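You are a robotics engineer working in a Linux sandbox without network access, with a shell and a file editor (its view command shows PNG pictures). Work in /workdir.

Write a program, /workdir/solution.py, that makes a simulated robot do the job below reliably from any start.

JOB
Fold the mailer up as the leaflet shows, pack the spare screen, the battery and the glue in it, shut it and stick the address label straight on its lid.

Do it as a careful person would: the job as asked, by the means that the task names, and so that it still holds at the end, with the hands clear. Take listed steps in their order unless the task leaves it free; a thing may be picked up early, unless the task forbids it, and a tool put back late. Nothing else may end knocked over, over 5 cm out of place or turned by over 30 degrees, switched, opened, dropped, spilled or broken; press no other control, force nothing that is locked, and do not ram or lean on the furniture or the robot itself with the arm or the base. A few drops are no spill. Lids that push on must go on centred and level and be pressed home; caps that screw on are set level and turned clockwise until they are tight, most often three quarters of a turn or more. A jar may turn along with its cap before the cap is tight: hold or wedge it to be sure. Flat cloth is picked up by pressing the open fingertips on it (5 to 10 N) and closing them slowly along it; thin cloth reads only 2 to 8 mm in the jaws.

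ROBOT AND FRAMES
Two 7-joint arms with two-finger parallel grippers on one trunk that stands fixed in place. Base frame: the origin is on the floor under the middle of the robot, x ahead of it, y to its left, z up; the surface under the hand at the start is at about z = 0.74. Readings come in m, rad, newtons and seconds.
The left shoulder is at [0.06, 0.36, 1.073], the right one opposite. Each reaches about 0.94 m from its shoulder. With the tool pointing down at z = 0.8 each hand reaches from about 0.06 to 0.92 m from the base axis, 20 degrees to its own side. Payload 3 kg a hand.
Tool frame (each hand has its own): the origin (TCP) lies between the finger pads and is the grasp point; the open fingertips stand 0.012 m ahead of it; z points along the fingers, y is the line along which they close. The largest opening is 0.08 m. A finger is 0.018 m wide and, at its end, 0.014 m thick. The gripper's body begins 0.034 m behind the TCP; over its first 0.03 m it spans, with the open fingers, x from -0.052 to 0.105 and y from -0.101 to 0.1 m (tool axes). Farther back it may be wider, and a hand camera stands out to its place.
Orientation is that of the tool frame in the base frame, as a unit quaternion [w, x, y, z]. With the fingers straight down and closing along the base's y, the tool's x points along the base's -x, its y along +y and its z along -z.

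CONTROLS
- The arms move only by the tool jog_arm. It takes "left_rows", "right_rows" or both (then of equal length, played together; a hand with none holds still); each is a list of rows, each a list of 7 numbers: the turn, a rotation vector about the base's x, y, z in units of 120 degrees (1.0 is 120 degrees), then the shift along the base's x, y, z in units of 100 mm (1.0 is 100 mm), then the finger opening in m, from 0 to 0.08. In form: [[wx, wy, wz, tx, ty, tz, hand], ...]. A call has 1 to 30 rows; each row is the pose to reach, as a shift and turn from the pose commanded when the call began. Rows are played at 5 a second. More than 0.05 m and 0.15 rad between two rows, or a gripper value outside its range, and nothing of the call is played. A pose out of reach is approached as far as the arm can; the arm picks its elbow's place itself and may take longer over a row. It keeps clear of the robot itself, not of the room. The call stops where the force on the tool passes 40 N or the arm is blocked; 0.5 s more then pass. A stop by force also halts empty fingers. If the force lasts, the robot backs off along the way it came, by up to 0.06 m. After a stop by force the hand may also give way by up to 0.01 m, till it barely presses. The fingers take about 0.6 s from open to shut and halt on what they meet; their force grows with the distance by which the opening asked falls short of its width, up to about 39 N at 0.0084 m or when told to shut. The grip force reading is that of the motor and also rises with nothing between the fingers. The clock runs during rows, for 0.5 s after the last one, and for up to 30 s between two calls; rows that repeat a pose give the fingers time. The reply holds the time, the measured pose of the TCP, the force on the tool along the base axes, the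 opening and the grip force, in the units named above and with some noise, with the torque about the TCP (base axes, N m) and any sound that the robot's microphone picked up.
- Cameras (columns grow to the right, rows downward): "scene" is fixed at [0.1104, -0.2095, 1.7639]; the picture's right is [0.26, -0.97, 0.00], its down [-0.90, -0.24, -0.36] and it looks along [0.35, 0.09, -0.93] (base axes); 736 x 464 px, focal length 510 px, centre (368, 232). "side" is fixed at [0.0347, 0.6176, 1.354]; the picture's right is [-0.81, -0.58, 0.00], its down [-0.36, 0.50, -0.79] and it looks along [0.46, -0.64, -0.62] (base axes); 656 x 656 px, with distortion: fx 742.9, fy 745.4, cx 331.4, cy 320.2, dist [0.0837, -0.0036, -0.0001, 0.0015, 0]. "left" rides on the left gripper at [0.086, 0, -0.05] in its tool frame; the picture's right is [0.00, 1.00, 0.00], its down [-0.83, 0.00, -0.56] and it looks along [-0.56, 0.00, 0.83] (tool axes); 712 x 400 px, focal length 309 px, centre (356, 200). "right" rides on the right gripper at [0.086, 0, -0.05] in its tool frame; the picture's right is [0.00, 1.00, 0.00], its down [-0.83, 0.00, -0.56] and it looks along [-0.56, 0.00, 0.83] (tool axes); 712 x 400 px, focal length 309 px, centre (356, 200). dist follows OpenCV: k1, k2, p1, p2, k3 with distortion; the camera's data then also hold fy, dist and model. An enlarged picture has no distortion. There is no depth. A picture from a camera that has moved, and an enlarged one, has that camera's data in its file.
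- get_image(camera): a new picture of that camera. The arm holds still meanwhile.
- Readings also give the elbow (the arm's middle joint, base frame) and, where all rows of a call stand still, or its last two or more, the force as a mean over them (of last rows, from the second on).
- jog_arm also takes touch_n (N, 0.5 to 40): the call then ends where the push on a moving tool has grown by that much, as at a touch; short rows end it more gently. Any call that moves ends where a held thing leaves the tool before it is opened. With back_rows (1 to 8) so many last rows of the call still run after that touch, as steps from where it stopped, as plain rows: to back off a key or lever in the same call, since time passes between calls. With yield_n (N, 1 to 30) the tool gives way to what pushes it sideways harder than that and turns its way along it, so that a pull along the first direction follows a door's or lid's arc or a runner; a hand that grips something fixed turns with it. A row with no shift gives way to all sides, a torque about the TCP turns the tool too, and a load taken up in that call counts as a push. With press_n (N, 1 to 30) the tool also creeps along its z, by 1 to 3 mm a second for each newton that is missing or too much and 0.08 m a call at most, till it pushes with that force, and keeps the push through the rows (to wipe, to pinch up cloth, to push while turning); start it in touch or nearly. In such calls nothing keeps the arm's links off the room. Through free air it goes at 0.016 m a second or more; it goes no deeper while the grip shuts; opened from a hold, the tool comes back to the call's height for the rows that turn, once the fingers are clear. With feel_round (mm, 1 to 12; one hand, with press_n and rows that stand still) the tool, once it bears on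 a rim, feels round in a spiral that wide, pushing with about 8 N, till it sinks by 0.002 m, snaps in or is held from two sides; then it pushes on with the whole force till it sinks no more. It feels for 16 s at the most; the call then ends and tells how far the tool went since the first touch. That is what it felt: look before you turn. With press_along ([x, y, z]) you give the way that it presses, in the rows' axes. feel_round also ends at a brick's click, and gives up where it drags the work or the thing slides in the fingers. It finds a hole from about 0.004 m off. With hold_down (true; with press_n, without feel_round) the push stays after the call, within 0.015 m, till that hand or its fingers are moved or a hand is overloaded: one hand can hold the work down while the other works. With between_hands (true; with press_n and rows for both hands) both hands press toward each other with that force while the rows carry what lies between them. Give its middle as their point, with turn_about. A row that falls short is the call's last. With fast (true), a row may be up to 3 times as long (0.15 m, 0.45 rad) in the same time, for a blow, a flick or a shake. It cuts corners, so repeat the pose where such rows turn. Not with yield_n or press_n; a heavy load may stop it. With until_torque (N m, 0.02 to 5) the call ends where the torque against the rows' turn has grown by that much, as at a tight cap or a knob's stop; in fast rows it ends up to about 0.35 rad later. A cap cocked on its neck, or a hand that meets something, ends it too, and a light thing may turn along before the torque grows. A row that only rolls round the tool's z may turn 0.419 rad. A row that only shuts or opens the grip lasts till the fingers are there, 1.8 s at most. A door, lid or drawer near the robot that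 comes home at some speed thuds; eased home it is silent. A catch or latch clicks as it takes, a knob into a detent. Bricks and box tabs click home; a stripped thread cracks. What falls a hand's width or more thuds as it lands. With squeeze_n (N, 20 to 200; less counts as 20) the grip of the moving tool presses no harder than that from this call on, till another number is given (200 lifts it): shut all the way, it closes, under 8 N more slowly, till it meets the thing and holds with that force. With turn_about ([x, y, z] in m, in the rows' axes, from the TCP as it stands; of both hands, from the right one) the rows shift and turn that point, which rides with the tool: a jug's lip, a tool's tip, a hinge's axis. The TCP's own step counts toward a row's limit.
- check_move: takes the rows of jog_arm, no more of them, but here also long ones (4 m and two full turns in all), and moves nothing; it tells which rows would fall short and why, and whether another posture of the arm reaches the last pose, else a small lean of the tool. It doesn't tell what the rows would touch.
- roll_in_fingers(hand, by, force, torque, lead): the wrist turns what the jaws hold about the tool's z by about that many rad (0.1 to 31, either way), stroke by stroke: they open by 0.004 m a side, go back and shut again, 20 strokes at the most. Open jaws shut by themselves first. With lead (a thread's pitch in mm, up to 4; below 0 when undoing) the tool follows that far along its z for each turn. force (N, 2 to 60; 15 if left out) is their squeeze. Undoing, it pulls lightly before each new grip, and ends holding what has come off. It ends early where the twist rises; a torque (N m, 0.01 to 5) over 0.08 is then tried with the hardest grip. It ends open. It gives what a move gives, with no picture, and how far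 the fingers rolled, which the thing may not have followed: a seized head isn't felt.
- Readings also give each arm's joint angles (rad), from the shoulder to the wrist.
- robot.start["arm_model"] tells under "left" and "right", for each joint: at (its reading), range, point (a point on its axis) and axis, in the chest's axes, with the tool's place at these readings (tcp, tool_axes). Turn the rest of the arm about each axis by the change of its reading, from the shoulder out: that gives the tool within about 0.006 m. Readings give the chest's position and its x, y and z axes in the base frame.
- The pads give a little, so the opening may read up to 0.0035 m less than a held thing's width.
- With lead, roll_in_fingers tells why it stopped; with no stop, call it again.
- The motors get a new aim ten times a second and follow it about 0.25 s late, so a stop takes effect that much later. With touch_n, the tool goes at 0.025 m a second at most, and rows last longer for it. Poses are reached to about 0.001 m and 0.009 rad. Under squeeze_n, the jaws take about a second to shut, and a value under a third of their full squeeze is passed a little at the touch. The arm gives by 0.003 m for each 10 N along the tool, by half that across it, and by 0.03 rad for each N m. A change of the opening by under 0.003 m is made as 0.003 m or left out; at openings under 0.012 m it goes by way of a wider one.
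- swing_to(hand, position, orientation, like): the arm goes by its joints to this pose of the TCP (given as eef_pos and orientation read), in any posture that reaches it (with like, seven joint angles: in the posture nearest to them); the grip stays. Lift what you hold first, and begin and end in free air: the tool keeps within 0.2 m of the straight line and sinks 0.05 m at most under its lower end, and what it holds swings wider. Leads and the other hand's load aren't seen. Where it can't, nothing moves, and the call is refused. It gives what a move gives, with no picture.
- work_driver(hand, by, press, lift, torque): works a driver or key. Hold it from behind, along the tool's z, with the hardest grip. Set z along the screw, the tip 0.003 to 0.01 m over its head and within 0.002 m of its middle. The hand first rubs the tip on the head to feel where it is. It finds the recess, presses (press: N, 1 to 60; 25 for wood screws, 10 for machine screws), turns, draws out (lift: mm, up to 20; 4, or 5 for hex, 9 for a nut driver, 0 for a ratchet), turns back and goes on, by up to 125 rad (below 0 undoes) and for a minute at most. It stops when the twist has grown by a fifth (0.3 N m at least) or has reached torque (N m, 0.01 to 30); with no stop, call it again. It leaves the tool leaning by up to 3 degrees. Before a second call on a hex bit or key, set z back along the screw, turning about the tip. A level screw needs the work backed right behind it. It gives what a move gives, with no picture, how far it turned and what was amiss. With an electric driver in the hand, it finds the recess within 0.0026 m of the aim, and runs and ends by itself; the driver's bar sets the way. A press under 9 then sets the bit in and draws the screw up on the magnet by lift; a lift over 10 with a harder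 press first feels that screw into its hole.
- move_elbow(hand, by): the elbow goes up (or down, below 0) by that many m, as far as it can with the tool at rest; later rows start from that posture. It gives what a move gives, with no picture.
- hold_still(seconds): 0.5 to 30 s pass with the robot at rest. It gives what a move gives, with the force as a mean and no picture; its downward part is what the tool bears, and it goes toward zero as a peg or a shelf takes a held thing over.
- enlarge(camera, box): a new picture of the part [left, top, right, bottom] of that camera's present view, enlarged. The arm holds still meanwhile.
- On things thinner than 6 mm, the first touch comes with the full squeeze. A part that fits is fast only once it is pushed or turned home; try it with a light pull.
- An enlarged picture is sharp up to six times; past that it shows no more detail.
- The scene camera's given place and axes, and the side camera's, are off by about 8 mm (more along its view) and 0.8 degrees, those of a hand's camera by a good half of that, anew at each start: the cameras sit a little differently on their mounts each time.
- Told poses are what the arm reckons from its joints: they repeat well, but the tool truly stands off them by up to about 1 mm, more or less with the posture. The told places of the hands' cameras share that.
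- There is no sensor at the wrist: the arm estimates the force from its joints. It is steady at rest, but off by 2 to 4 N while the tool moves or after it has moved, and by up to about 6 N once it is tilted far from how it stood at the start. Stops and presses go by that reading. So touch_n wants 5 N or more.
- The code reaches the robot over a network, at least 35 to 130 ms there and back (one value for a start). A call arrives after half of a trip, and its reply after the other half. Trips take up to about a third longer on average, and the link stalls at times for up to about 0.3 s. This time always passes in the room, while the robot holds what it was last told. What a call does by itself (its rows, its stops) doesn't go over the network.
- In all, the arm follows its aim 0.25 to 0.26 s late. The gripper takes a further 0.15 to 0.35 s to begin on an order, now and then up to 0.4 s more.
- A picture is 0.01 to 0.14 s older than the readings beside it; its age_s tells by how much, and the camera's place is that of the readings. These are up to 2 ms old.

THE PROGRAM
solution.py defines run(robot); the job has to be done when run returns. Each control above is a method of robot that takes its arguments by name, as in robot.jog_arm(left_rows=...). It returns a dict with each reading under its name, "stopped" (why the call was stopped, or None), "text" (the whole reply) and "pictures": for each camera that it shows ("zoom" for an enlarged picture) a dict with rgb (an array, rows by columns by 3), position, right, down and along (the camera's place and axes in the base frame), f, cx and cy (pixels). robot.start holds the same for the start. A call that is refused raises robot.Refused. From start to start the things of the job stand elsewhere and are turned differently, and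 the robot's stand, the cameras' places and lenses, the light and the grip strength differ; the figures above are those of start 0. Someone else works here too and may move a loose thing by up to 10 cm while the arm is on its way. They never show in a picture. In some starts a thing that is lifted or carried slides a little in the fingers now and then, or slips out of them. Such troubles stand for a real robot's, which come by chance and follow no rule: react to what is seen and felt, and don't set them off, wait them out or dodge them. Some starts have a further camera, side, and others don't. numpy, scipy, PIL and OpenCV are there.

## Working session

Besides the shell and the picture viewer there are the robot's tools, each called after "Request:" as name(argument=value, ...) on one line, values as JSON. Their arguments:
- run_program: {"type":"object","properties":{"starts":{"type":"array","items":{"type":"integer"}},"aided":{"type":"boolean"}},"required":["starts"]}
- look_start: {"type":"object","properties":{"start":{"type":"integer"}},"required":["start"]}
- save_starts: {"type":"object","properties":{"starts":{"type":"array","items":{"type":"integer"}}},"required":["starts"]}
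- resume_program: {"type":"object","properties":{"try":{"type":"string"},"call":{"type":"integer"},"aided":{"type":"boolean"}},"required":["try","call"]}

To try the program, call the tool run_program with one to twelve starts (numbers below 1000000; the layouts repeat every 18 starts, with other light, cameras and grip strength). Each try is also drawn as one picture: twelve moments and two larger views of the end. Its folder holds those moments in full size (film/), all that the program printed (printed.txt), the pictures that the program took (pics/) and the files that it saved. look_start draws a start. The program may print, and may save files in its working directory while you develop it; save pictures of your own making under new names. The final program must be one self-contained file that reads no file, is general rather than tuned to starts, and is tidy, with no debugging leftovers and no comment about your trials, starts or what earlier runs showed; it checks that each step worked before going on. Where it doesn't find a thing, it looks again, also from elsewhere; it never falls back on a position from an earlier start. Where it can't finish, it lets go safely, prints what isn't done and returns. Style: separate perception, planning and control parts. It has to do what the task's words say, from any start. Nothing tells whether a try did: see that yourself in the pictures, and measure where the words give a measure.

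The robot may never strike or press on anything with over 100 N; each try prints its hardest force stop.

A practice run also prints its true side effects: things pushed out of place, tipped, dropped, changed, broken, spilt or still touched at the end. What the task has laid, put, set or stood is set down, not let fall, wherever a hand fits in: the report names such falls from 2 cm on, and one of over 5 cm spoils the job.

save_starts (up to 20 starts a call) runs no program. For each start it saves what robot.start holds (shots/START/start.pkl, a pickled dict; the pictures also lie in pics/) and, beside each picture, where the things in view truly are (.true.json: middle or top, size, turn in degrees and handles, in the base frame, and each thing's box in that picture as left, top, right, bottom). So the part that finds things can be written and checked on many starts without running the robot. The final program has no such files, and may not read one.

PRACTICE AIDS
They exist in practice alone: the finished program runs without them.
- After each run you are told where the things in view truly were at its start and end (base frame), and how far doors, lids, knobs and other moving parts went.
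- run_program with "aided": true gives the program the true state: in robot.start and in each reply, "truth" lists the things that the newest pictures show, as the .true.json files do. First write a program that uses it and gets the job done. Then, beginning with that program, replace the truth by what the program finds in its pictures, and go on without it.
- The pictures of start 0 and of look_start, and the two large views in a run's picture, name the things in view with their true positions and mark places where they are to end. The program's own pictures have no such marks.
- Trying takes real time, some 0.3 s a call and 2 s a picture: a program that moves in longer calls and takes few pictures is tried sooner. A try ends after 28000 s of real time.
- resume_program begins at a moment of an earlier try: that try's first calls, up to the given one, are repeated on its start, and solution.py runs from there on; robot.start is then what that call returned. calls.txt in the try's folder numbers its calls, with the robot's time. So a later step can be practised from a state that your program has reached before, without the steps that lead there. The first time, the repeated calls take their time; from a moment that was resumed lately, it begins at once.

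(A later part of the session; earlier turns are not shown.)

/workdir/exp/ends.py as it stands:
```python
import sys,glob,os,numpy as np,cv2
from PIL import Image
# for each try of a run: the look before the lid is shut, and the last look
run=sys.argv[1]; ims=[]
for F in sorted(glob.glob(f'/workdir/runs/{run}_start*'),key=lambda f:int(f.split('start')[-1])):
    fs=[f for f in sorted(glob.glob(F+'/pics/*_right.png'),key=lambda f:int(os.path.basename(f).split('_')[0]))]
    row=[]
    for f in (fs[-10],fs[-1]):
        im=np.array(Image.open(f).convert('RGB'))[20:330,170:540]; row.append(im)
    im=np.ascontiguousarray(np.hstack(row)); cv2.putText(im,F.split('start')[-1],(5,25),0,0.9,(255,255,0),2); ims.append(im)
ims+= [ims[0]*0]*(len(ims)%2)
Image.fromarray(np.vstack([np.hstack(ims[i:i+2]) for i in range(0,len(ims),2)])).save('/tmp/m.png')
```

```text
truly, at the start (base frame, m): mailer middle [0.467, -0.15, 0.741], turned -29.0 degrees; spare screen middle [0.279, 0.196, 0.748], turned 94.0 degrees; mailer inside top [0.469, -0.147, 0.743], turned -29.0 degrees; battery middle [0.417, 0.206, 0.748], turned 31.0 degrees; glue middle [0.527, 0.197, 0.749], turned -110.0 degrees; address label middle [0.402, -0.449, 0.815], turned -104.0 degrees; mailer right front ear middle [0.522, -0.271, 0.741], turned to -0.0 degrees (shut 90.0, open 0.0); mailer right outer wall middle [0.573, -0.208, 0.741], turned to -0.0 degrees (shut 90.0, open 0.0); mailer front wall middle [0.428, -0.222, 0.741], turned to 0.0 degrees (shut 90.0, open 0.0); mailer right wall top middle [0.604, -0.225, 0.741], turned to -0.0 degrees (shut 90.0, open 0.0); mailer right inner wall middle [0.635, -0.242, 0.741], turned to -0.0 degrees (shut 90.0, open 0.0); mailer right back ear middle [0.598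, -0.131, 0.741], turned to 0.0 degrees (shut 90.0, open 0.0); mailer tuck flap middle [0.58, 0.058, 0.741], turned to -0.0 degrees (shut 90.0, open 0.0); mailer back wall middle [0.506, -0.079, 0.741], turned to -0.0 degrees (shut 90.0, open 0.0); label feeder middle [0.442, -0.459, 0.777], turned -104.0 degrees; mailer left lid wing middle [0.455, 0.039, 0.741], turned to 0.0 degrees (shut 90.0, open 0.0)
truly, at the end (base frame, m): mailer middle [0.449, 0.012, 0.741], turned -89.0 degrees; spare screen middle [0.449, 0.018, 0.751], turned 90.0 degrees; mailer inside top [0.453, 0.012, 0.743], turned -89.0 degrees; battery middle [0.449, 0.015, 0.767], turned 90.0 degrees; glue middle [0.45, 0.011, 0.784], turned -90.0 degrees; address label middle [0.451, -0.009, 0.806], turned -89.0 degrees; mailer left wall top middle [0.448, 0.097, 0.807], turned to 90.2 degrees (shut 90.0, open 0.0); mailer right wall top middle [0.45, -0.073, 0.807], turned to 89.3 degrees (shut 90.0, open 0.0); mailer left outer wall middle [0.448, 0.101, 0.774], turned to 89.6 degrees (shut 90.0, open 0.0); mailer left lid wing middle [0.45, 0.088, 0.781], turned to 93.0 degrees (shut 90.0, open 0.0); mailer left inner wall middle [0.448, 0.094, 0.775], turned to 89.2 degrees (shut 90.0, open 0.0); mailer left front ear middle [0.42, 0.097, 0.773], turned to 89.4 degrees (shut 90.0, open 0.0); mailer left back ear middle [0.475, 0.097, 0.772], turned to 89.4 degrees (shut 90.0, open 0.0); label feeder middle [0.442, -0.459, 0.777], turned -104.0 degrees; mailer right outer wall middle [0.45, -0.076, 0.774], turned to 89.6 degrees (shut 90.0, open 0.0); mailer right lid wing middle [0.452, -0.065, 0.781], turned to 89.1 degrees (shut 90.0, open 0.0)
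truly, parts that move: mailer right front ear turns from 90 (shut) to 0 (open) degrees: -0 at the start, -45.7 to 154.7 on the way, 89.4 at the end; mailer right outer wall turns from 90 (shut) to 0 (open) degrees: -0 at the start, -0.1 to 90.5 on the way, 89.6 at the end; mailer front wall turns from 90 (shut) to 0 (open) degrees: 0 at the start, 0 to 150.3 on the way, 89.2 at the end; mailer right wall top turns from 90 (shut) to 0 (open) degrees: -0 at the start, -1 to 91.8 on the way, 89.3 at the end; mailer right inner wall turns from 90 (shut) to 0 (open) degrees: -0 at the start, -0 to 140.1 on the way, 90.1 at the end; mailer right back ear turns from 90 (shut) to 0 (open) degrees: 0 at the start, -42.2 to 144.5 on the way, 89.4 at the end; mailer tuck flap turns from 90 (shut) to 0 (open) degrees: -0 at the start, -0.1 to 107.1 on the way, 88.1 at the end; mailer back wall turns from 90 (shut) to 0 (open) degrees: -0 at the start, -0 to 151.6 on the way, 91.2 at the end
Drawing back, as a move was cut short: stopped in row 10 (left hand): the held thing left the tool
The mailer is folded, packed, shut and labelled.

start 207: the program ran to its end; ended at 1382 s after 656 calls; force stops 0; side effects: none; picture: runs/255_start207/film.png
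truly, at the start (base frame, m): mailer middle [0.473, -0.015, 0.741], turned 127.0 degrees; spare screen middle [0.601, 0.174, 0.748], turned -12.0 degrees; mailer inside top [0.47, -0.018, 0.743], turned 127.0 degrees; battery middle [0.47, 0.315, 0.748], turned 137.0 degrees; glue middle [0.648, 0.372, 0.749], turned -92.0 degrees; address label middle [0.606, -0.382, 0.815], turned -84.0 degrees; mailer leaflet middle [0.864, -0.149, 0.873], turned -81.0 degrees; mailer left inner wall middle [0.59, -0.168, 0.741], turned to -0.0 degrees (shut 90.0, open 0.0); mailer left wall top middle [0.569, -0.14, 0.741], turned to -0.0 degrees (shut 90.0, open 0.0); mailer left outer wall middle [0.547, -0.112, 0.741], turned to -0.0 degrees (shut 90.0, open 0.0); label feeder middle [0.646, -0.378, 0.777], turned -84.0 degrees; mailer left front ear middle [0.601, -0.051, 0.741], turned to -0.0 degrees (shut 90.0, open 0.0); mailer right front ear middle [0.472, 0.118, 0.741], turned to -0.0 degrees (shut 90.0, open 0.0); mailer left back ear middle [0.474, -0.149, 0.741], turned to 0.0 degrees (shut 90.0, open 0.0); mailer right inner wall middle [0.357, 0.137, 0.741], turned to -0.0 degrees (shut 90.0, open 0.0); mailer right wall top middle [0.378, 0.109, 0.741], turned to -0.0 degrees (shut 90.0, open 0.0)
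truly, at the end (base frame, m): mailer middle [0.485, 0.03, 0.741], turned -88.0 degrees; spare screen middle [0.487, 0.036, 0.751], turned -86.0 degrees; mailer inside top [0.489, 0.03, 0.743], turned -88.0 degrees; battery middle [0.489, 0.031, 0.767], turned 93.0 degrees; glue middle [0.489, 0.03, 0.784], turned -87.0 degrees; address label middle [0.489, 0.007, 0.806], turned -88.0 degrees; mailer left wall top middle [0.482, 0.115, 0.807], turned to 89.1 degrees (shut 90.0, open 0.0); mailer left outer wall middle [0.482, 0.118, 0.774], turned to 89.6 degrees (shut 90.0, open 0.0); mailer left lid wing middle [0.484, 0.106, 0.781], turned to 92.7 degrees (shut 90.0, open 0.0); mailer left front ear middle [0.454, 0.114, 0.773], turned to 89.4 degrees (shut 90.0, open 0.0); mailer left inner wall middle [0.482, 0.111, 0.775], turned to 90.2 degrees (shut 90.0, open 0.0); mailer left back ear middle [0.509, 0.116, 0.772], turned to 89.4 degrees (shut 90.0, open 0.0); mailer right wall top middle [0.489, -0.055, 0.806], turned to 90.5 degrees (shut 90.0, open 0.0); mailer lid middle [0.486, 0.03, 0.804], turned to 91.5 degrees (shut 90.0, open 0.0); mailer right outer wall middle [0.489, -0.058, 0.774], turned to 89.6 degrees (shut 90.0, open 0.0); mailer right front ear middle [0.461, -0.056, 0.773], turned to 89.4 degrees (shut 90.0, open 0.0)
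truly, parts that move: mailer left inner wall turns from 90 (shut) to 0 (open) degrees: -0 at the start, -0 to 141.3 on the way, 90.2 at the end; mailer left wall top turns from 90 (shut) to 0 (open) degrees: -0 at the start, -0.6 to 92.4 on the way, 89.1 at the end; mailer left outer wall turns from 90 (shut) to 0 (open) degrees: -0 at the start, -0.1 to 90.5 on the way, 89.6 at the end; mailer left front ear turns from 90 (shut) to 0 (open) degrees: -0 at the start, -51.9 to 148.7 on the way, 89.4 at the end; mailer right front ear turns from 90 (shut) to 0 (open) degrees: -0 at the start, -42.5 to 152.7 on the way, 89.4 at the end; mailer left back ear turns from 90 (shut) to 0 (open) degrees: 0 at the start, -36.8 to 147.5 on the way, 89.4 at the end; mailer right inner wall turns from 90 (shut) to 0 (open) degrees: -0 at the start, -0 to 140.6 on the way, 88.9 at the end; mailer right wall top turns from 90 (shut) to 0 (open) degrees: -0 at the start, -1.1 to 92.7 on the way, 90.5 at the end
The mailer is folded, packed, shut and labelled.

start 208: the program ran to its end; ended at 1529 s after 751 calls; force stops 0; side effects: none; picture: runs/255_start208/film.png
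truly, at the start (base frame, m): mailer middle [0.455, 0.001, 0.741], turned -151.0 degrees; spare screen middle [0.39, 0.249, 0.748], turned -26.0 degrees; mailer inside top [0.457, -0.002, 0.743], turned -151.0 degrees; battery middle [0.448, 0.439, 0.748], turned 153.0 degrees; glue middle [0.692, 0.268, 0.749], turned -177.0 degrees; address label middle [0.389, -0.336, 0.815], turned -65.0 degrees; mailer left lid wing middle [0.621, -0.092, 0.741], turned to 0.0 degrees (shut 90.0, open 0.0); mailer lid middle [0.533, -0.14, 0.741], turned to -0.0 degrees (shut 90.0, open 0.0); mailer tuck flap middle [0.569, -0.207, 0.741], turned to -0.0 degrees (shut 90.0, open 0.0); mailer left front ear middle [0.51, 0.123, 0.741], turned to -0.0 degrees (shut 90.0, open 0.0); mailer back wall middle [0.495, -0.07, 0.741], turned to -0.0 degrees (shut 90.0, open 0.0); mailer left back ear middle [0.587, -0.018, 0.741], turned to 0.0 degrees (shut 90.0, open 0.0); mailer leaflet middle [0.84, -0.047, 0.873], turned -86.0 degrees; mailer front wall middle [0.416, 0.073, 0.741], turned to 0.0 degrees (shut 90.0, open 0.0); mailer right lid wing middle [0.444, -0.188, 0.741], turned to 0.0 degrees (shut 90.0, open 0.0); label feeder middle [0.426, -0.319, 0.777], turned -65.0 degrees
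truly, at the end (base frame, m): mailer middle [0.485, 0.131, 0.741], turned -94.0 degrees; spare screen middle [0.487, 0.133, 0.751], turned -92.0 degrees; mailer inside top [0.489, 0.131, 0.743], turned -94.0 degrees; battery middle [0.489, 0.131, 0.767], turned 87.0 degrees; glue middle [0.488, 0.13, 0.784], turned 86.0 degrees; address label middle [0.484, 0.111, 0.806], turned -96.0 degrees; mailer left wall top middle [0.491, 0.216, 0.807], turned to 89.7 degrees (shut 90.0, open 0.0); label feeder middle [0.426, -0.319, 0.777], turned -65.0 degrees; mailer left lid wing middle [0.492, 0.207, 0.781], turned to 91.9 degrees (shut 90.0, open 0.0); mailer lid middle [0.485, 0.131, 0.804], turned to 91.5 degrees (shut 90.0, open 0.0); mailer left front ear middle [0.463, 0.218, 0.773], turned to 89.4 degrees (shut 90.0, open 0.0); mailer left outer wall middle [0.491, 0.22, 0.774], turned to 89.6 degrees (shut 90.0, open 0.0); mailer left inner wall middle [0.491, 0.212, 0.775], turned to 89.6 degrees (shut 90.0, open 0.0); mailer left back ear middle [0.518, 0.214, 0.772], turned to 89.4 degrees (shut 90.0, open 0.0); mailer front wall middle [0.436, 0.135, 0.774], turned to 89.2 degrees (shut 90.0, open 0.0); mailer tuck flap middle [0.439, 0.134, 0.773], turned to 88.1 degrees (shut 90.0, open 0.0)
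truly, parts that move: mailer left lid wing turns from 90 (shut) to 0 (open) degrees: 0 at the start, 0 to 154.4 on the way, 91.9 at the end; mailer lid turns from 90 (shut) to 0 (open) degrees: -0 at the start, -103.8 to 91.5 on the way, 91.5 at the end; mailer tuck flap turns from 90 (shut) to 0 (open) degrees: -0 at the start, -0.1 to 109.6 on the way, 88.1 at the end; mailer left front ear turns from 90 (shut) to 0 (open) degrees: -0 at the start, -53.1 to 151.8 on the way, 89.4 at the end; mailer back wall turns from 90 (shut) to 0 (open) degrees: -0 at the start, -0 to 151.5 on the way, 91.2 at the end; mailer left back ear turns from 90 (shut) to 0 (open) degrees: 0 at the start, -41.7 to 153.1 on the way, 89.4 at the end; mailer front wall turns from 90 (shut) to 0 (open) degrees: 0 at the start, 0 to 149.7 on the way, 89.2 at the end; mailer right lid wing turns from 90 (shut) to 0 (open) degrees: 0 at the start, 0 to 153.5 on the way, 89.6 at the end
The mailer is folded, packed, shut and labelled.

start 209: the program ran to its end; ended at 1401 s after 680 calls; force stops 0; side effects: none; picture: runs/255_start209/film.png
truly, at the start (base frame, m): mailer middle [0.534, 0.073, 0.741], turned -117.0 degrees; spare screen middle [0.478, 0.383, 0.748], turned -152.0 degrees; mailer inside top [0.537, 0.071, 0.743], turned -117.0 degrees; battery middle [0.749, 0.369, 0.748], turned -127.0 degrees; glue middle [0.65, 0.398, 0.749], turned -78.0 degrees; address label middle [0.608, -0.403, 0.815], turned -68.0 degrees; mailer right lid wing middle [0.633, -0.089, 0.741], turned to 0.0 degrees (shut 90.0, open 0.0); mailer tuck flap middle [0.746, -0.033, 0.741], turned to -0.0 degrees (shut 90.0, open 0.0); mailer lid middle [0.678, 0.001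, 0.741], turned to -0.0 degrees (shut 90.0, open 0.0); mailer right back ear middle [0.558, -0.058, 0.741], turned to 0.0 degrees (shut 90.0, open 0.0); mailer back wall middle [0.607, 0.036, 0.741], turned to -0.0 degrees (shut 90.0, open 0.0); mailer left inner wall middle [0.62, 0.245, 0.741], turned to -0.0 degrees (shut 90.0, open 0.0); mailer left wall top middle [0.604, 0.213, 0.741], turned to -0.0 degrees (shut 90.0, open 0.0); mailer right outer wall middle [0.48, -0.035, 0.741], turned to -0.0 degrees (shut 90.0, open 0.0); mailer right wall top middle [0.464, -0.067, 0.741], turned to -0.0 degrees (shut 90.0, open 0.0); mailer leaflet middle [0.947, -0.015, 0.873], turned -97.0 degrees
truly, at the end (base frame, m): mailer middle [0.483, 0.031, 0.741], turned -89.0 degrees; spare screen middle [0.483, 0.035, 0.751], turned -89.0 degrees; mailer inside top [0.487, 0.031, 0.743], turned -89.0 degrees; battery middle [0.486, 0.033, 0.767], turned -89.0 degrees; glue middle [0.486, 0.031, 0.784], turned -89.0 degrees; address label middle [0.481, 0.011, 0.806], turned -89.0 degrees; mailer left wall top middle [0.481, 0.116, 0.807], turned to 89.7 degrees (shut 90.0, open 0.0); mailer left outer wall middle [0.481, 0.12, 0.774], turned to 89.6 degrees (shut 90.0, open 0.0); mailer left lid wing middle [0.483, 0.107, 0.781], turned to 93.4 degrees (shut 90.0, open 0.0); mailer left front ear middle [0.453, 0.116, 0.773], turned to 89.4 degrees (shut 90.0, open 0.0); mailer left inner wall middle [0.481, 0.113, 0.775], turned to 89.6 degrees (shut 90.0, open 0.0); mailer left back ear middle [0.508, 0.117, 0.772], turned to 89.4 degrees (shut 90.0, open 0.0); mailer right wall top middle [0.484, -0.054, 0.807], turned to 89.8 degrees (shut 90.0, open 0.0); mailer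 lid middle [0.483, 0.031, 0.804], turned to 91.5 degrees (shut 90.0, open 0.0); mailer right outer wall middle [0.484, -0.057, 0.774], turned to 89.6 degrees (shut 90.0, open 0.0); mailer right front ear middle [0.456, -0.054, 0.773], turned to 89.4 degrees (shut 90.0, open 0.0)
truly, parts that move: mailer right lid wing turns from 90 (shut) to 0 (open) degrees: 0 at the start, 0 to 155.5 on the way, 91.4 at the end; mailer tuck flap turns from 90 (shut) to 0 (open) degrees: -0 at the start, -0.1 to 108.9 on the way, 88.1 at the end; mailer lid turns from 90 (shut) to 0 (open) degrees: -0 at the start, -102.9 to 91.5 on the way, 91.5 at the end; mailer right back ear turns from 90 (shut) to 0 (open) degrees: 0 at the start, -32 to 150.8 on the way, 89.4 at the end; mailer back wall turns from 90 (shut) to 0 (open) degrees: -0 at the start, -0 to 149.2 on the way, 90.9 at the end; mailer left inner wall turns from 90 (shut) to 0 (open) degrees: -0 at the start, -0 to 140.4 on the way, 89.6 at the end; mailer left wall top turns from 90 (shut) to 0 (open) degrees: -0 at the start, -0.6 to 93.6 on the way, 89.7 at the end; mailer right outer wall turns from 90 (shut) to 0 (open) degrees: -0 at the start, -0.1 to 90.4 on the way, 89.6 at the end
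The mailer is folded, packed, shut and labelled.

start 210: the program ran to its end; ended at 1493 s after 704 calls; force stops 0; side effects: none; picture: runs/255_start210/film.png
truly, at the start (base frame, m): mailer middle [0.465, -0.097, 0.741], turned -114.0 degrees; spare screen middle [0.432, 0.198, 0.748], turned 148.0 degrees; mailer inside top [0.469, -0.098, 0.743], turned -114.0 degrees; battery middle [0.435, 0.335, 0.748], turned 138.0 degrees; glue middle [0.598, 0.205, 0.749], turned 23.0 degrees; address label middle [0.615, -0.414, 0.815], turned -86.0 degrees; mailer back wall middle [0.54, -0.13, 0.741], turned to -0.0 degrees (shut 90.0, open 0.0); mailer lid middle [0.613, -0.162, 0.741], turned to -0.0 degrees (shut 90.0, open 0.0); mailer right lid wing middle [0.571, -0.254, 0.741], turned to 0.0 degrees (shut 90.0, open 0.0); mailer right back ear middle [0.495, -0.226, 0.741], turned to 0.0 degrees (shut 90.0, open 0.0); mailer tuck flap middle [0.682, -0.193, 0.741], turned to -0.0 degrees (shut 90.0, open 0.0); mailer left lid wing middle [0.653, -0.07, 0.741], turned to 0.0 degrees (shut 90.0, open 0.0); mailer left back ear middle [0.582, -0.032, 0.741], turned to 0.0 degrees (shut 90.0, open 0.0); mailer right outer wall middle [0.416, -0.207, 0.741], turned to -0.0 degrees (shut 90.0, open 0.0); mailer right wall top middle [0.402, -0.24, 0.741], turned to -0.0 degrees (shut 90.0, open 0.0); mailer left outer wall middle [0.515, 0.014, 0.741], turned to -0.0 degrees (shut 90.0, open 0.0)
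truly, at the end (base frame, m): mailer middle [0.477, 0.021, 0.741], turned -88.0 degrees; spare screen middle [0.477, 0.023, 0.751], turned 91.0 degrees; mailer inside top [0.481, 0.022, 0.743], turned -88.0 degrees; battery middle [0.48, 0.021, 0.767], turned 92.0 degrees; glue middle [0.477, 0.019, 0.784], turned 92.0 degrees; address label middle [0.48, 0.0, 0.806], turned -89.0 degrees; mailer left wall top middle [0.475, 0.107, 0.807], turned to 89.6 degrees (shut 90.0, open 0.0); mailer right wall top middle [0.479, -0.064, 0.807], turned to 89.8 degrees (shut 90.0, open 0.0); mailer left outer wall middle [0.475, 0.11, 0.774], turned to 89.6 degrees (shut 90.0, open 0.0); mailer left lid wing middle [0.477, 0.098, 0.781], turned to 92.0 degrees (shut 90.0, open 0.0); mailer left front ear middle [0.447, 0.106, 0.773], turned to 89.4 degrees (shut 90.0, open 0.0); mailer left inner wall middle [0.475, 0.103, 0.775], turned to 89.8 degrees (shut 90.0, open 0.0); mailer left back ear middle [0.502, 0.107, 0.772], turned to 89.4 degrees (shut 90.0, open 0.0); mailer right outer wall middle [0.479, -0.067, 0.774], turned to 89.6 degrees (shut 90.0, open 0.0); mailer right front ear middle [0.451, -0.064, 0.773], turned to 89.4 degrees (shut 90.0, open 0.0); mailer right lid wing middle [0.481, -0.054, 0.781], turned to 92.4 degrees (shut 90.0, open 0.0)
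truly, parts that move: mailer back wall turns from 90 (shut) to 0 (open) degrees: -0 at the start, -0 to 150.8 on the way, 91.2 at the end; mailer lid turns from 90 (shut) to 0 (open) degrees: -0 at the start, -104.7 to 91.5 on the way, 91.5 at the end; mailer right lid wing turns from 90 (shut) to 0 (open) degrees: 0 at the start, 0 to 155.6 on the way, 92.4 at the end; mailer right back ear turns from 90 (shut) to 0 (open) degrees: 0 at the start, -39.1 to 144.3 on the way, 89.4 at the end; mailer tuck flap turns from 90 (shut) to 0 (open) degrees: -0 at the start, -0.1 to 107.6 on the way, 88.1 at the end; mailer left lid wing turns from 90 (shut) to 0 (open) degrees: 0 at the start, 0 to 156.1 on the way, 92 at the end; mailer left back ear turns from 90 (shut) to 0 (open) degrees: 0 at the start, -39.1 to 147.5 on the way, 89.4 at the end; mailer right outer wall turns from 90 (shut) to 0 (open) degrees: -0 at the start, -0.1 to 90.5 on the way, 89.6 at the end
Drawing back, as a move was cut short: stopped in row 5 (left hand): the held thing left the tool
Drawing back, as a move was cut short: stopped in row 8 (left hand): the held thing left the tool
The mailer is folded, packed, shut and labelled.

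start 211: the program ran to its end; ended at 1379 s after 626 calls; force stops 0; side effects: none; picture: runs/255_start211/film.png
truly, at the start (base frame, m): mailer middle [0.496, 0.03, 0.741], turned 63.0 degrees; spare screen middle [0.421, 0.281, 0.748], turned -41.0 degrees; mailer inside top [0.493, 0.032, 0.743], turned 63.0 degrees; battery middle [0.619, 0.418, 0.748], turned -108.0 degrees; glue middle [0.695, 0.252, 0.749], turned -63.0 degrees; address label middle [0.508, -0.359, 0.815], turned -72.0 degrees; mailer right inner wall middle [0.584, 0.201, 0.741], turned to -0.0 degrees (shut 90.0, open 0.0); mailer right wall top middle [0.568, 0.17, 0.741], turned to -0.0 degrees (shut 90.0, open 0.0); mailer left front ear middle [0.518, -0.101, 0.741], turned to -0.0 degrees (shut 90.0, open 0.0); mailer front wall middle [0.568, -0.007, 0.741], turned to 0.0 degrees (shut 90.0, open 0.0); mailer right outer wall middle [0.552, 0.138, 0.741], turned to -0.0 degrees (shut 90.0, open 0.0); mailer leaflet middle [0.894, 0.031, 0.873], turned -84.0 degrees; mailer right back ear middle [0.474, 0.161, 0.741], turned to 0.0 degrees (shut 90.0, open 0.0); label feeder middle [0.547, -0.347, 0.777], turned -72.0 degrees; mailer right front ear middle [0.616, 0.088, 0.741], turned to -0.0 degrees (shut 90.0, open 0.0); mailer right lid wing middle [0.399, 0.194, 0.741], turned to 0.0 degrees (shut 90.0, open 0.0)
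truly, at the end (base frame, m): mailer middle [0.486, 0.088, 0.741], turned -89.0 degrees; spare screen middle [0.487, 0.091, 0.751], turned -88.0 degrees; mailer inside top [0.49, 0.088, 0.743], turned -89.0 degrees; battery middle [0.488, 0.087, 0.767], turned -89.0 degrees; glue middle [0.488, 0.087, 0.784], turned -89.0 degrees; address label middle [0.488, 0.069, 0.806], turned -90.0 degrees; mailer left wall top middle [0.484, 0.173, 0.807], turned to 88.9 degrees (shut 90.0, open 0.0); mailer left lid wing middle [0.486, 0.164, 0.781], turned to 92.1 degrees (shut 90.0, open 0.0); mailer left outer wall middle [0.484, 0.177, 0.774], turned to 89.6 degrees (shut 90.0, open 0.0); mailer left front ear middle [0.456, 0.173, 0.773], turned to 89.4 degrees (shut 90.0, open 0.0); mailer left inner wall middle [0.484, 0.169, 0.775], turned to 90.4 degrees (shut 90.0, open 0.0); label feeder middle [0.547, -0.347, 0.777], turned -72.0 degrees; mailer left back ear middle [0.511, 0.173, 0.772], turned to 89.4 degrees (shut 90.0, open 0.0); mailer lid middle [0.486, 0.088, 0.804], turned to 91.5 degrees (shut 90.0, open 0.0); mailer front wall middle [0.436, 0.087, 0.774], turned to 89.2 degrees (shut 90.0, open 0.0); mailer tuck flap middle [0.439, 0.087, 0.773], turned to 88.1 degrees (shut 90.0, open 0.0)
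truly, parts that move: mailer right inner wall turns from 90 (shut) to 0 (open) degrees: -0 at the start, -0 to 140.6 on the way, 89.8 at the end; mailer right wall top turns from 90 (shut) to 0 (open) degrees: -0 at the start, -1.1 to 92 on the way, 89.6 at the end; mailer left front ear turns from 90 (shut) to 0 (open) degrees: -0 at the start, -56.1 to 151.7 on the way, 89.4 at the end; mailer front wall turns from 90 (shut) to 0 (open) degrees: 0 at the start, 0 to 149.6 on the way, 89.2 at the end; mailer right outer wall turns from 90 (shut) to 0 (open) degrees: -0 at the start, -0.1 to 90.5 on the way, 89.6 at the end; mailer right back ear turns from 90 (shut) to 0 (open) degrees: 0 at the start, -43.9 to 142.9 on the way, 89.4 at the end; mailer right front ear turns from 90 (shut) to 0 (open) degrees: -0 at the start, -44.1 to 152.9 on the way, 89.4 at the end; mailer right lid wing turns from 90 (shut) to 0 (open) degrees: 0 at the start, 0 to 156.4 on the way, 92.8 at the end
The mailer is folded, packed, shut and labelled.
```

```bash
cd /workdir; cp solution.py /tmp/solution_255.py; python3 exp/ends.py 255; for s in 206 210; do echo == $s; grep -n -i -B1 -A1 "left the tool\|stopped" runs/255_start$s/calls.txt | head -12; done; head -3 runs/255_start210/calls.txt
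```

```text
== 206
== 210
1 1.1 s hold_still
2 3.8 s jog_arm
3 3.9 s get_image
```

View /tmp/m.png

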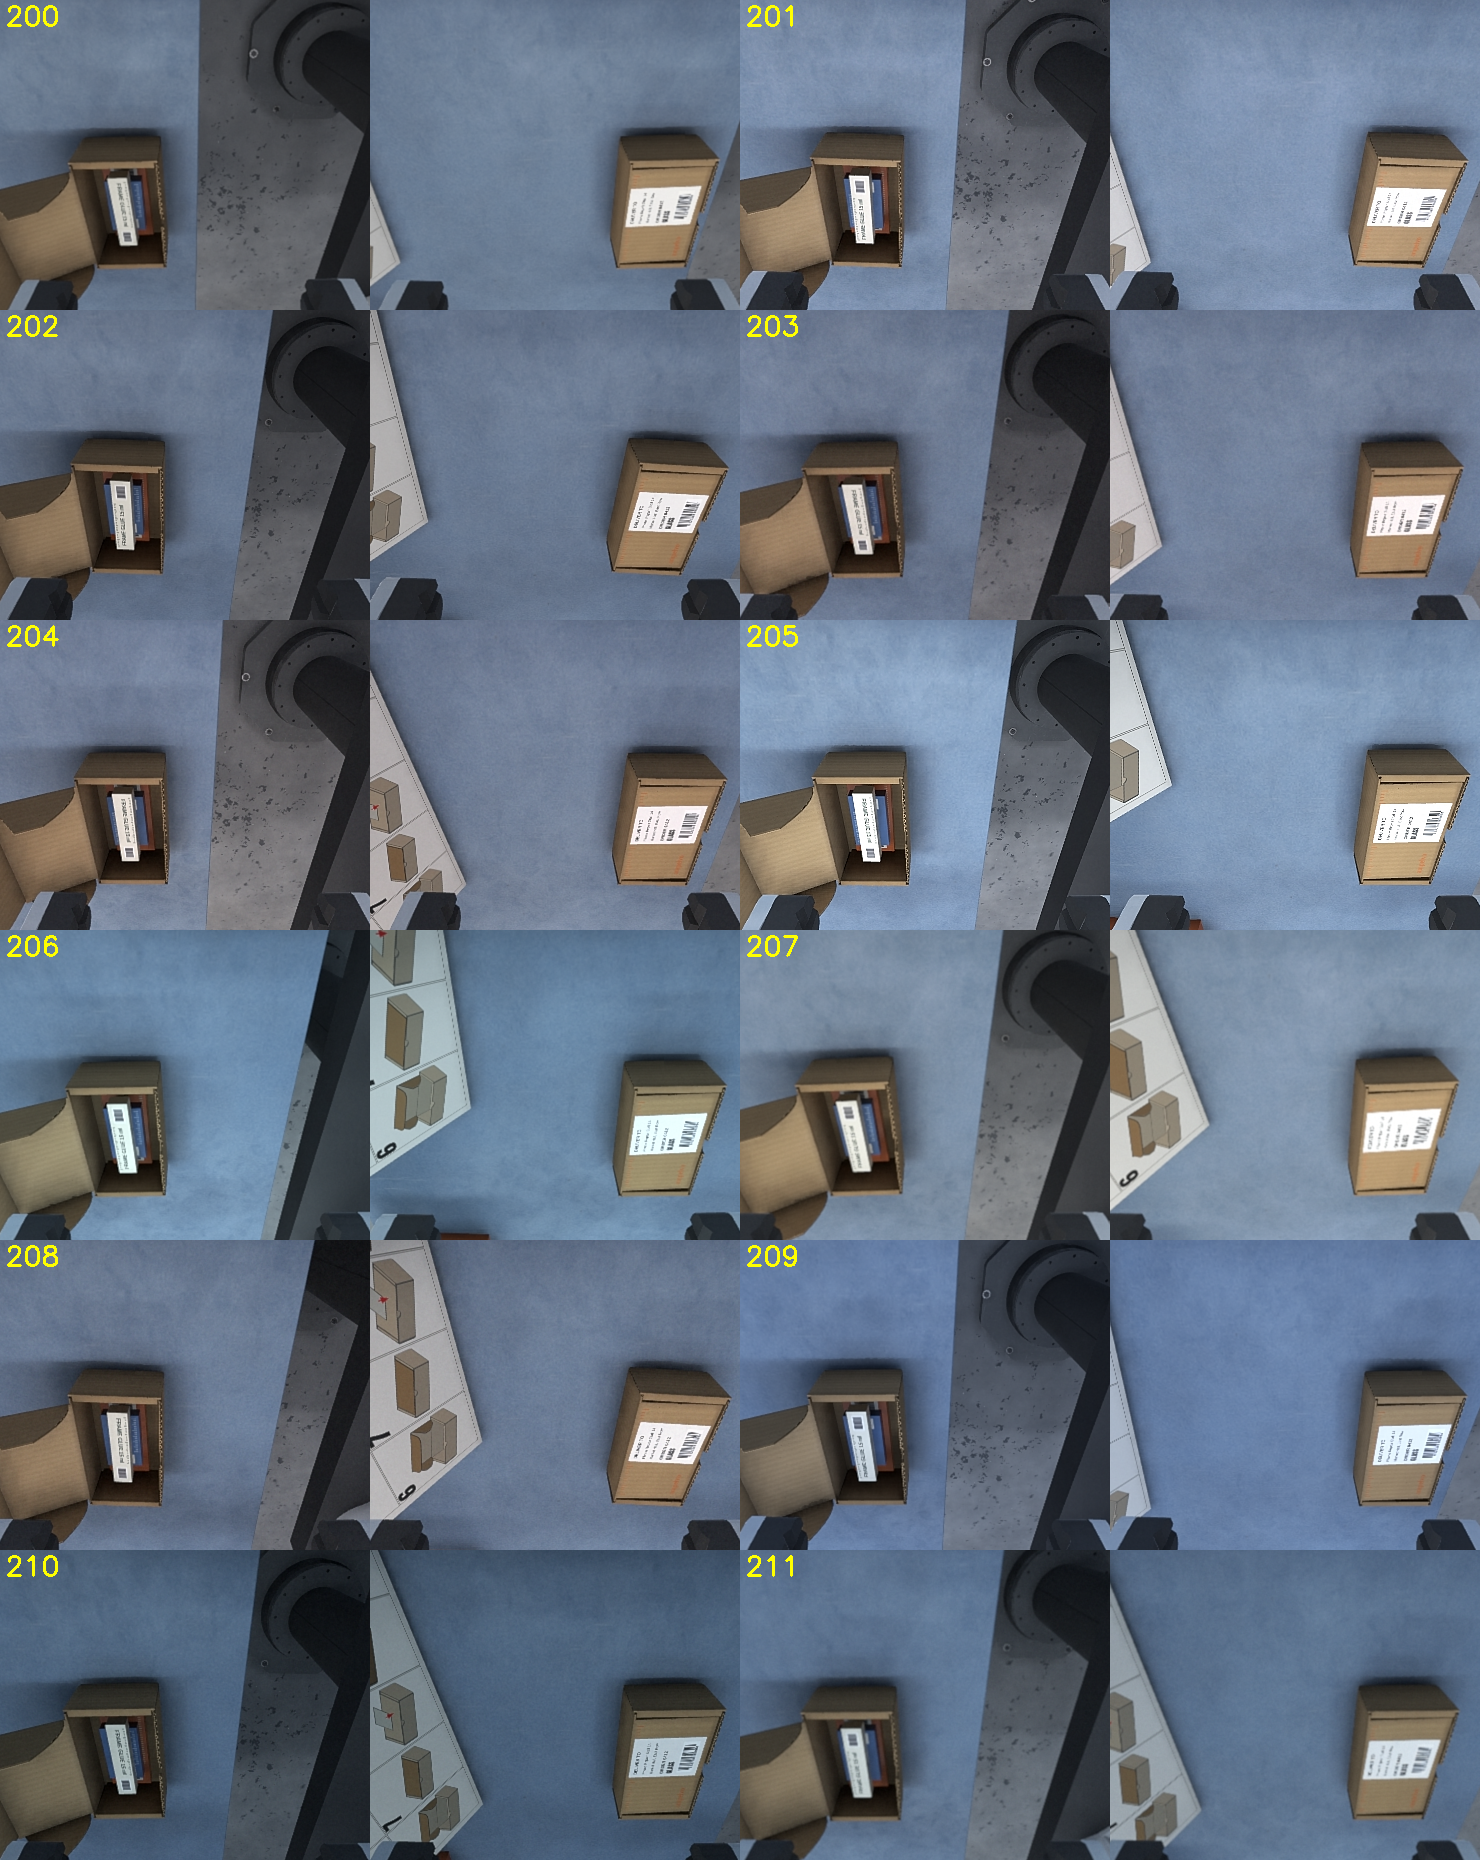

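View /workdir/runs/255_start210/film.png

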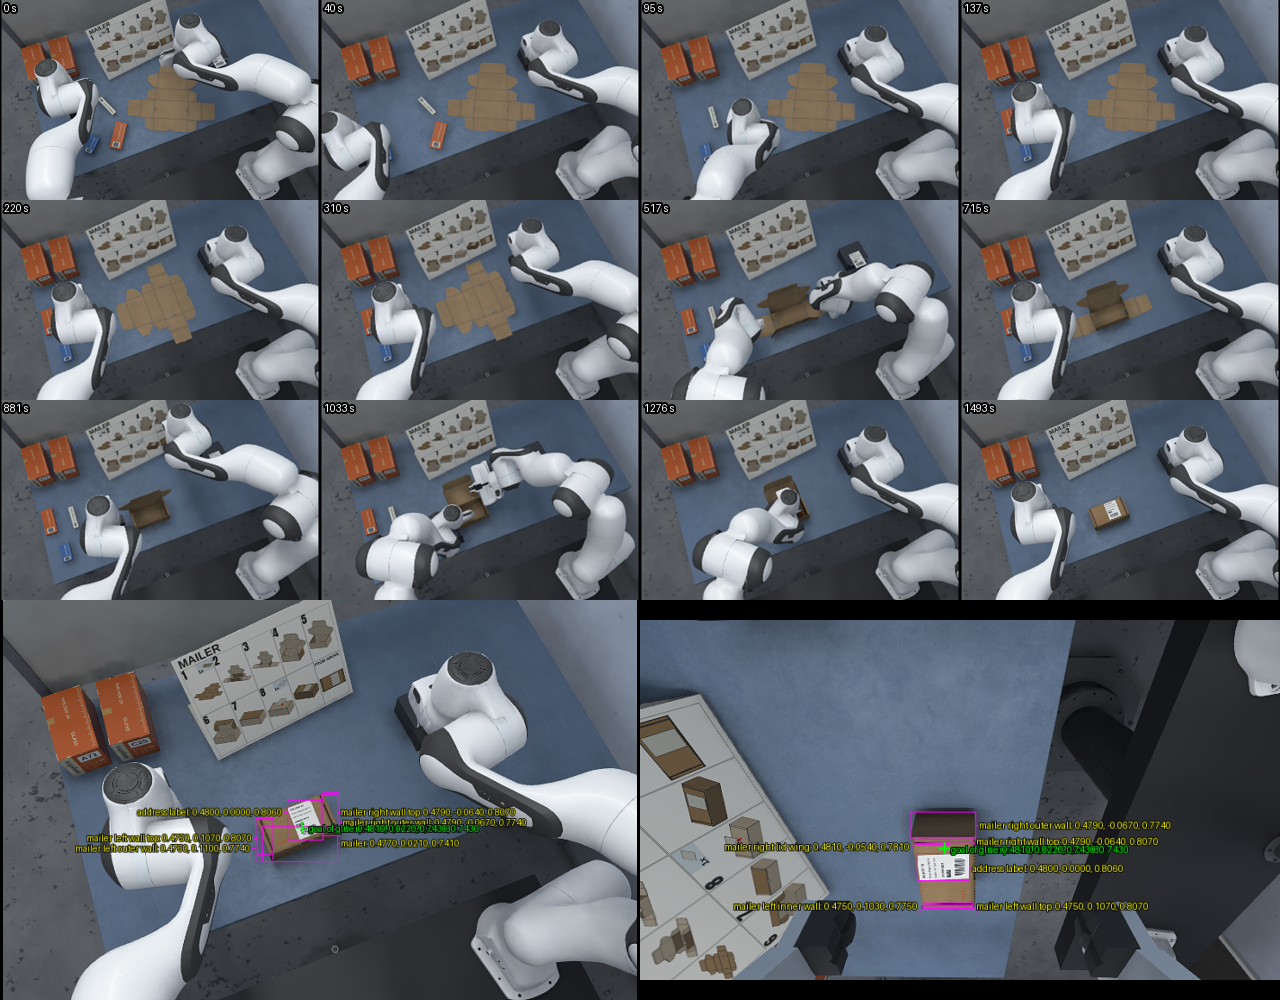

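```bash
cd /workdir && cmp solution.py /tmp/solution_255.py && echo same && wc -l solution.py && grep -n -i -E "open\(|np\.load|pickle|imwrite|imread|truth|\.save\(" solution.py | head -20
```

```text
same
2005 solution.py
```

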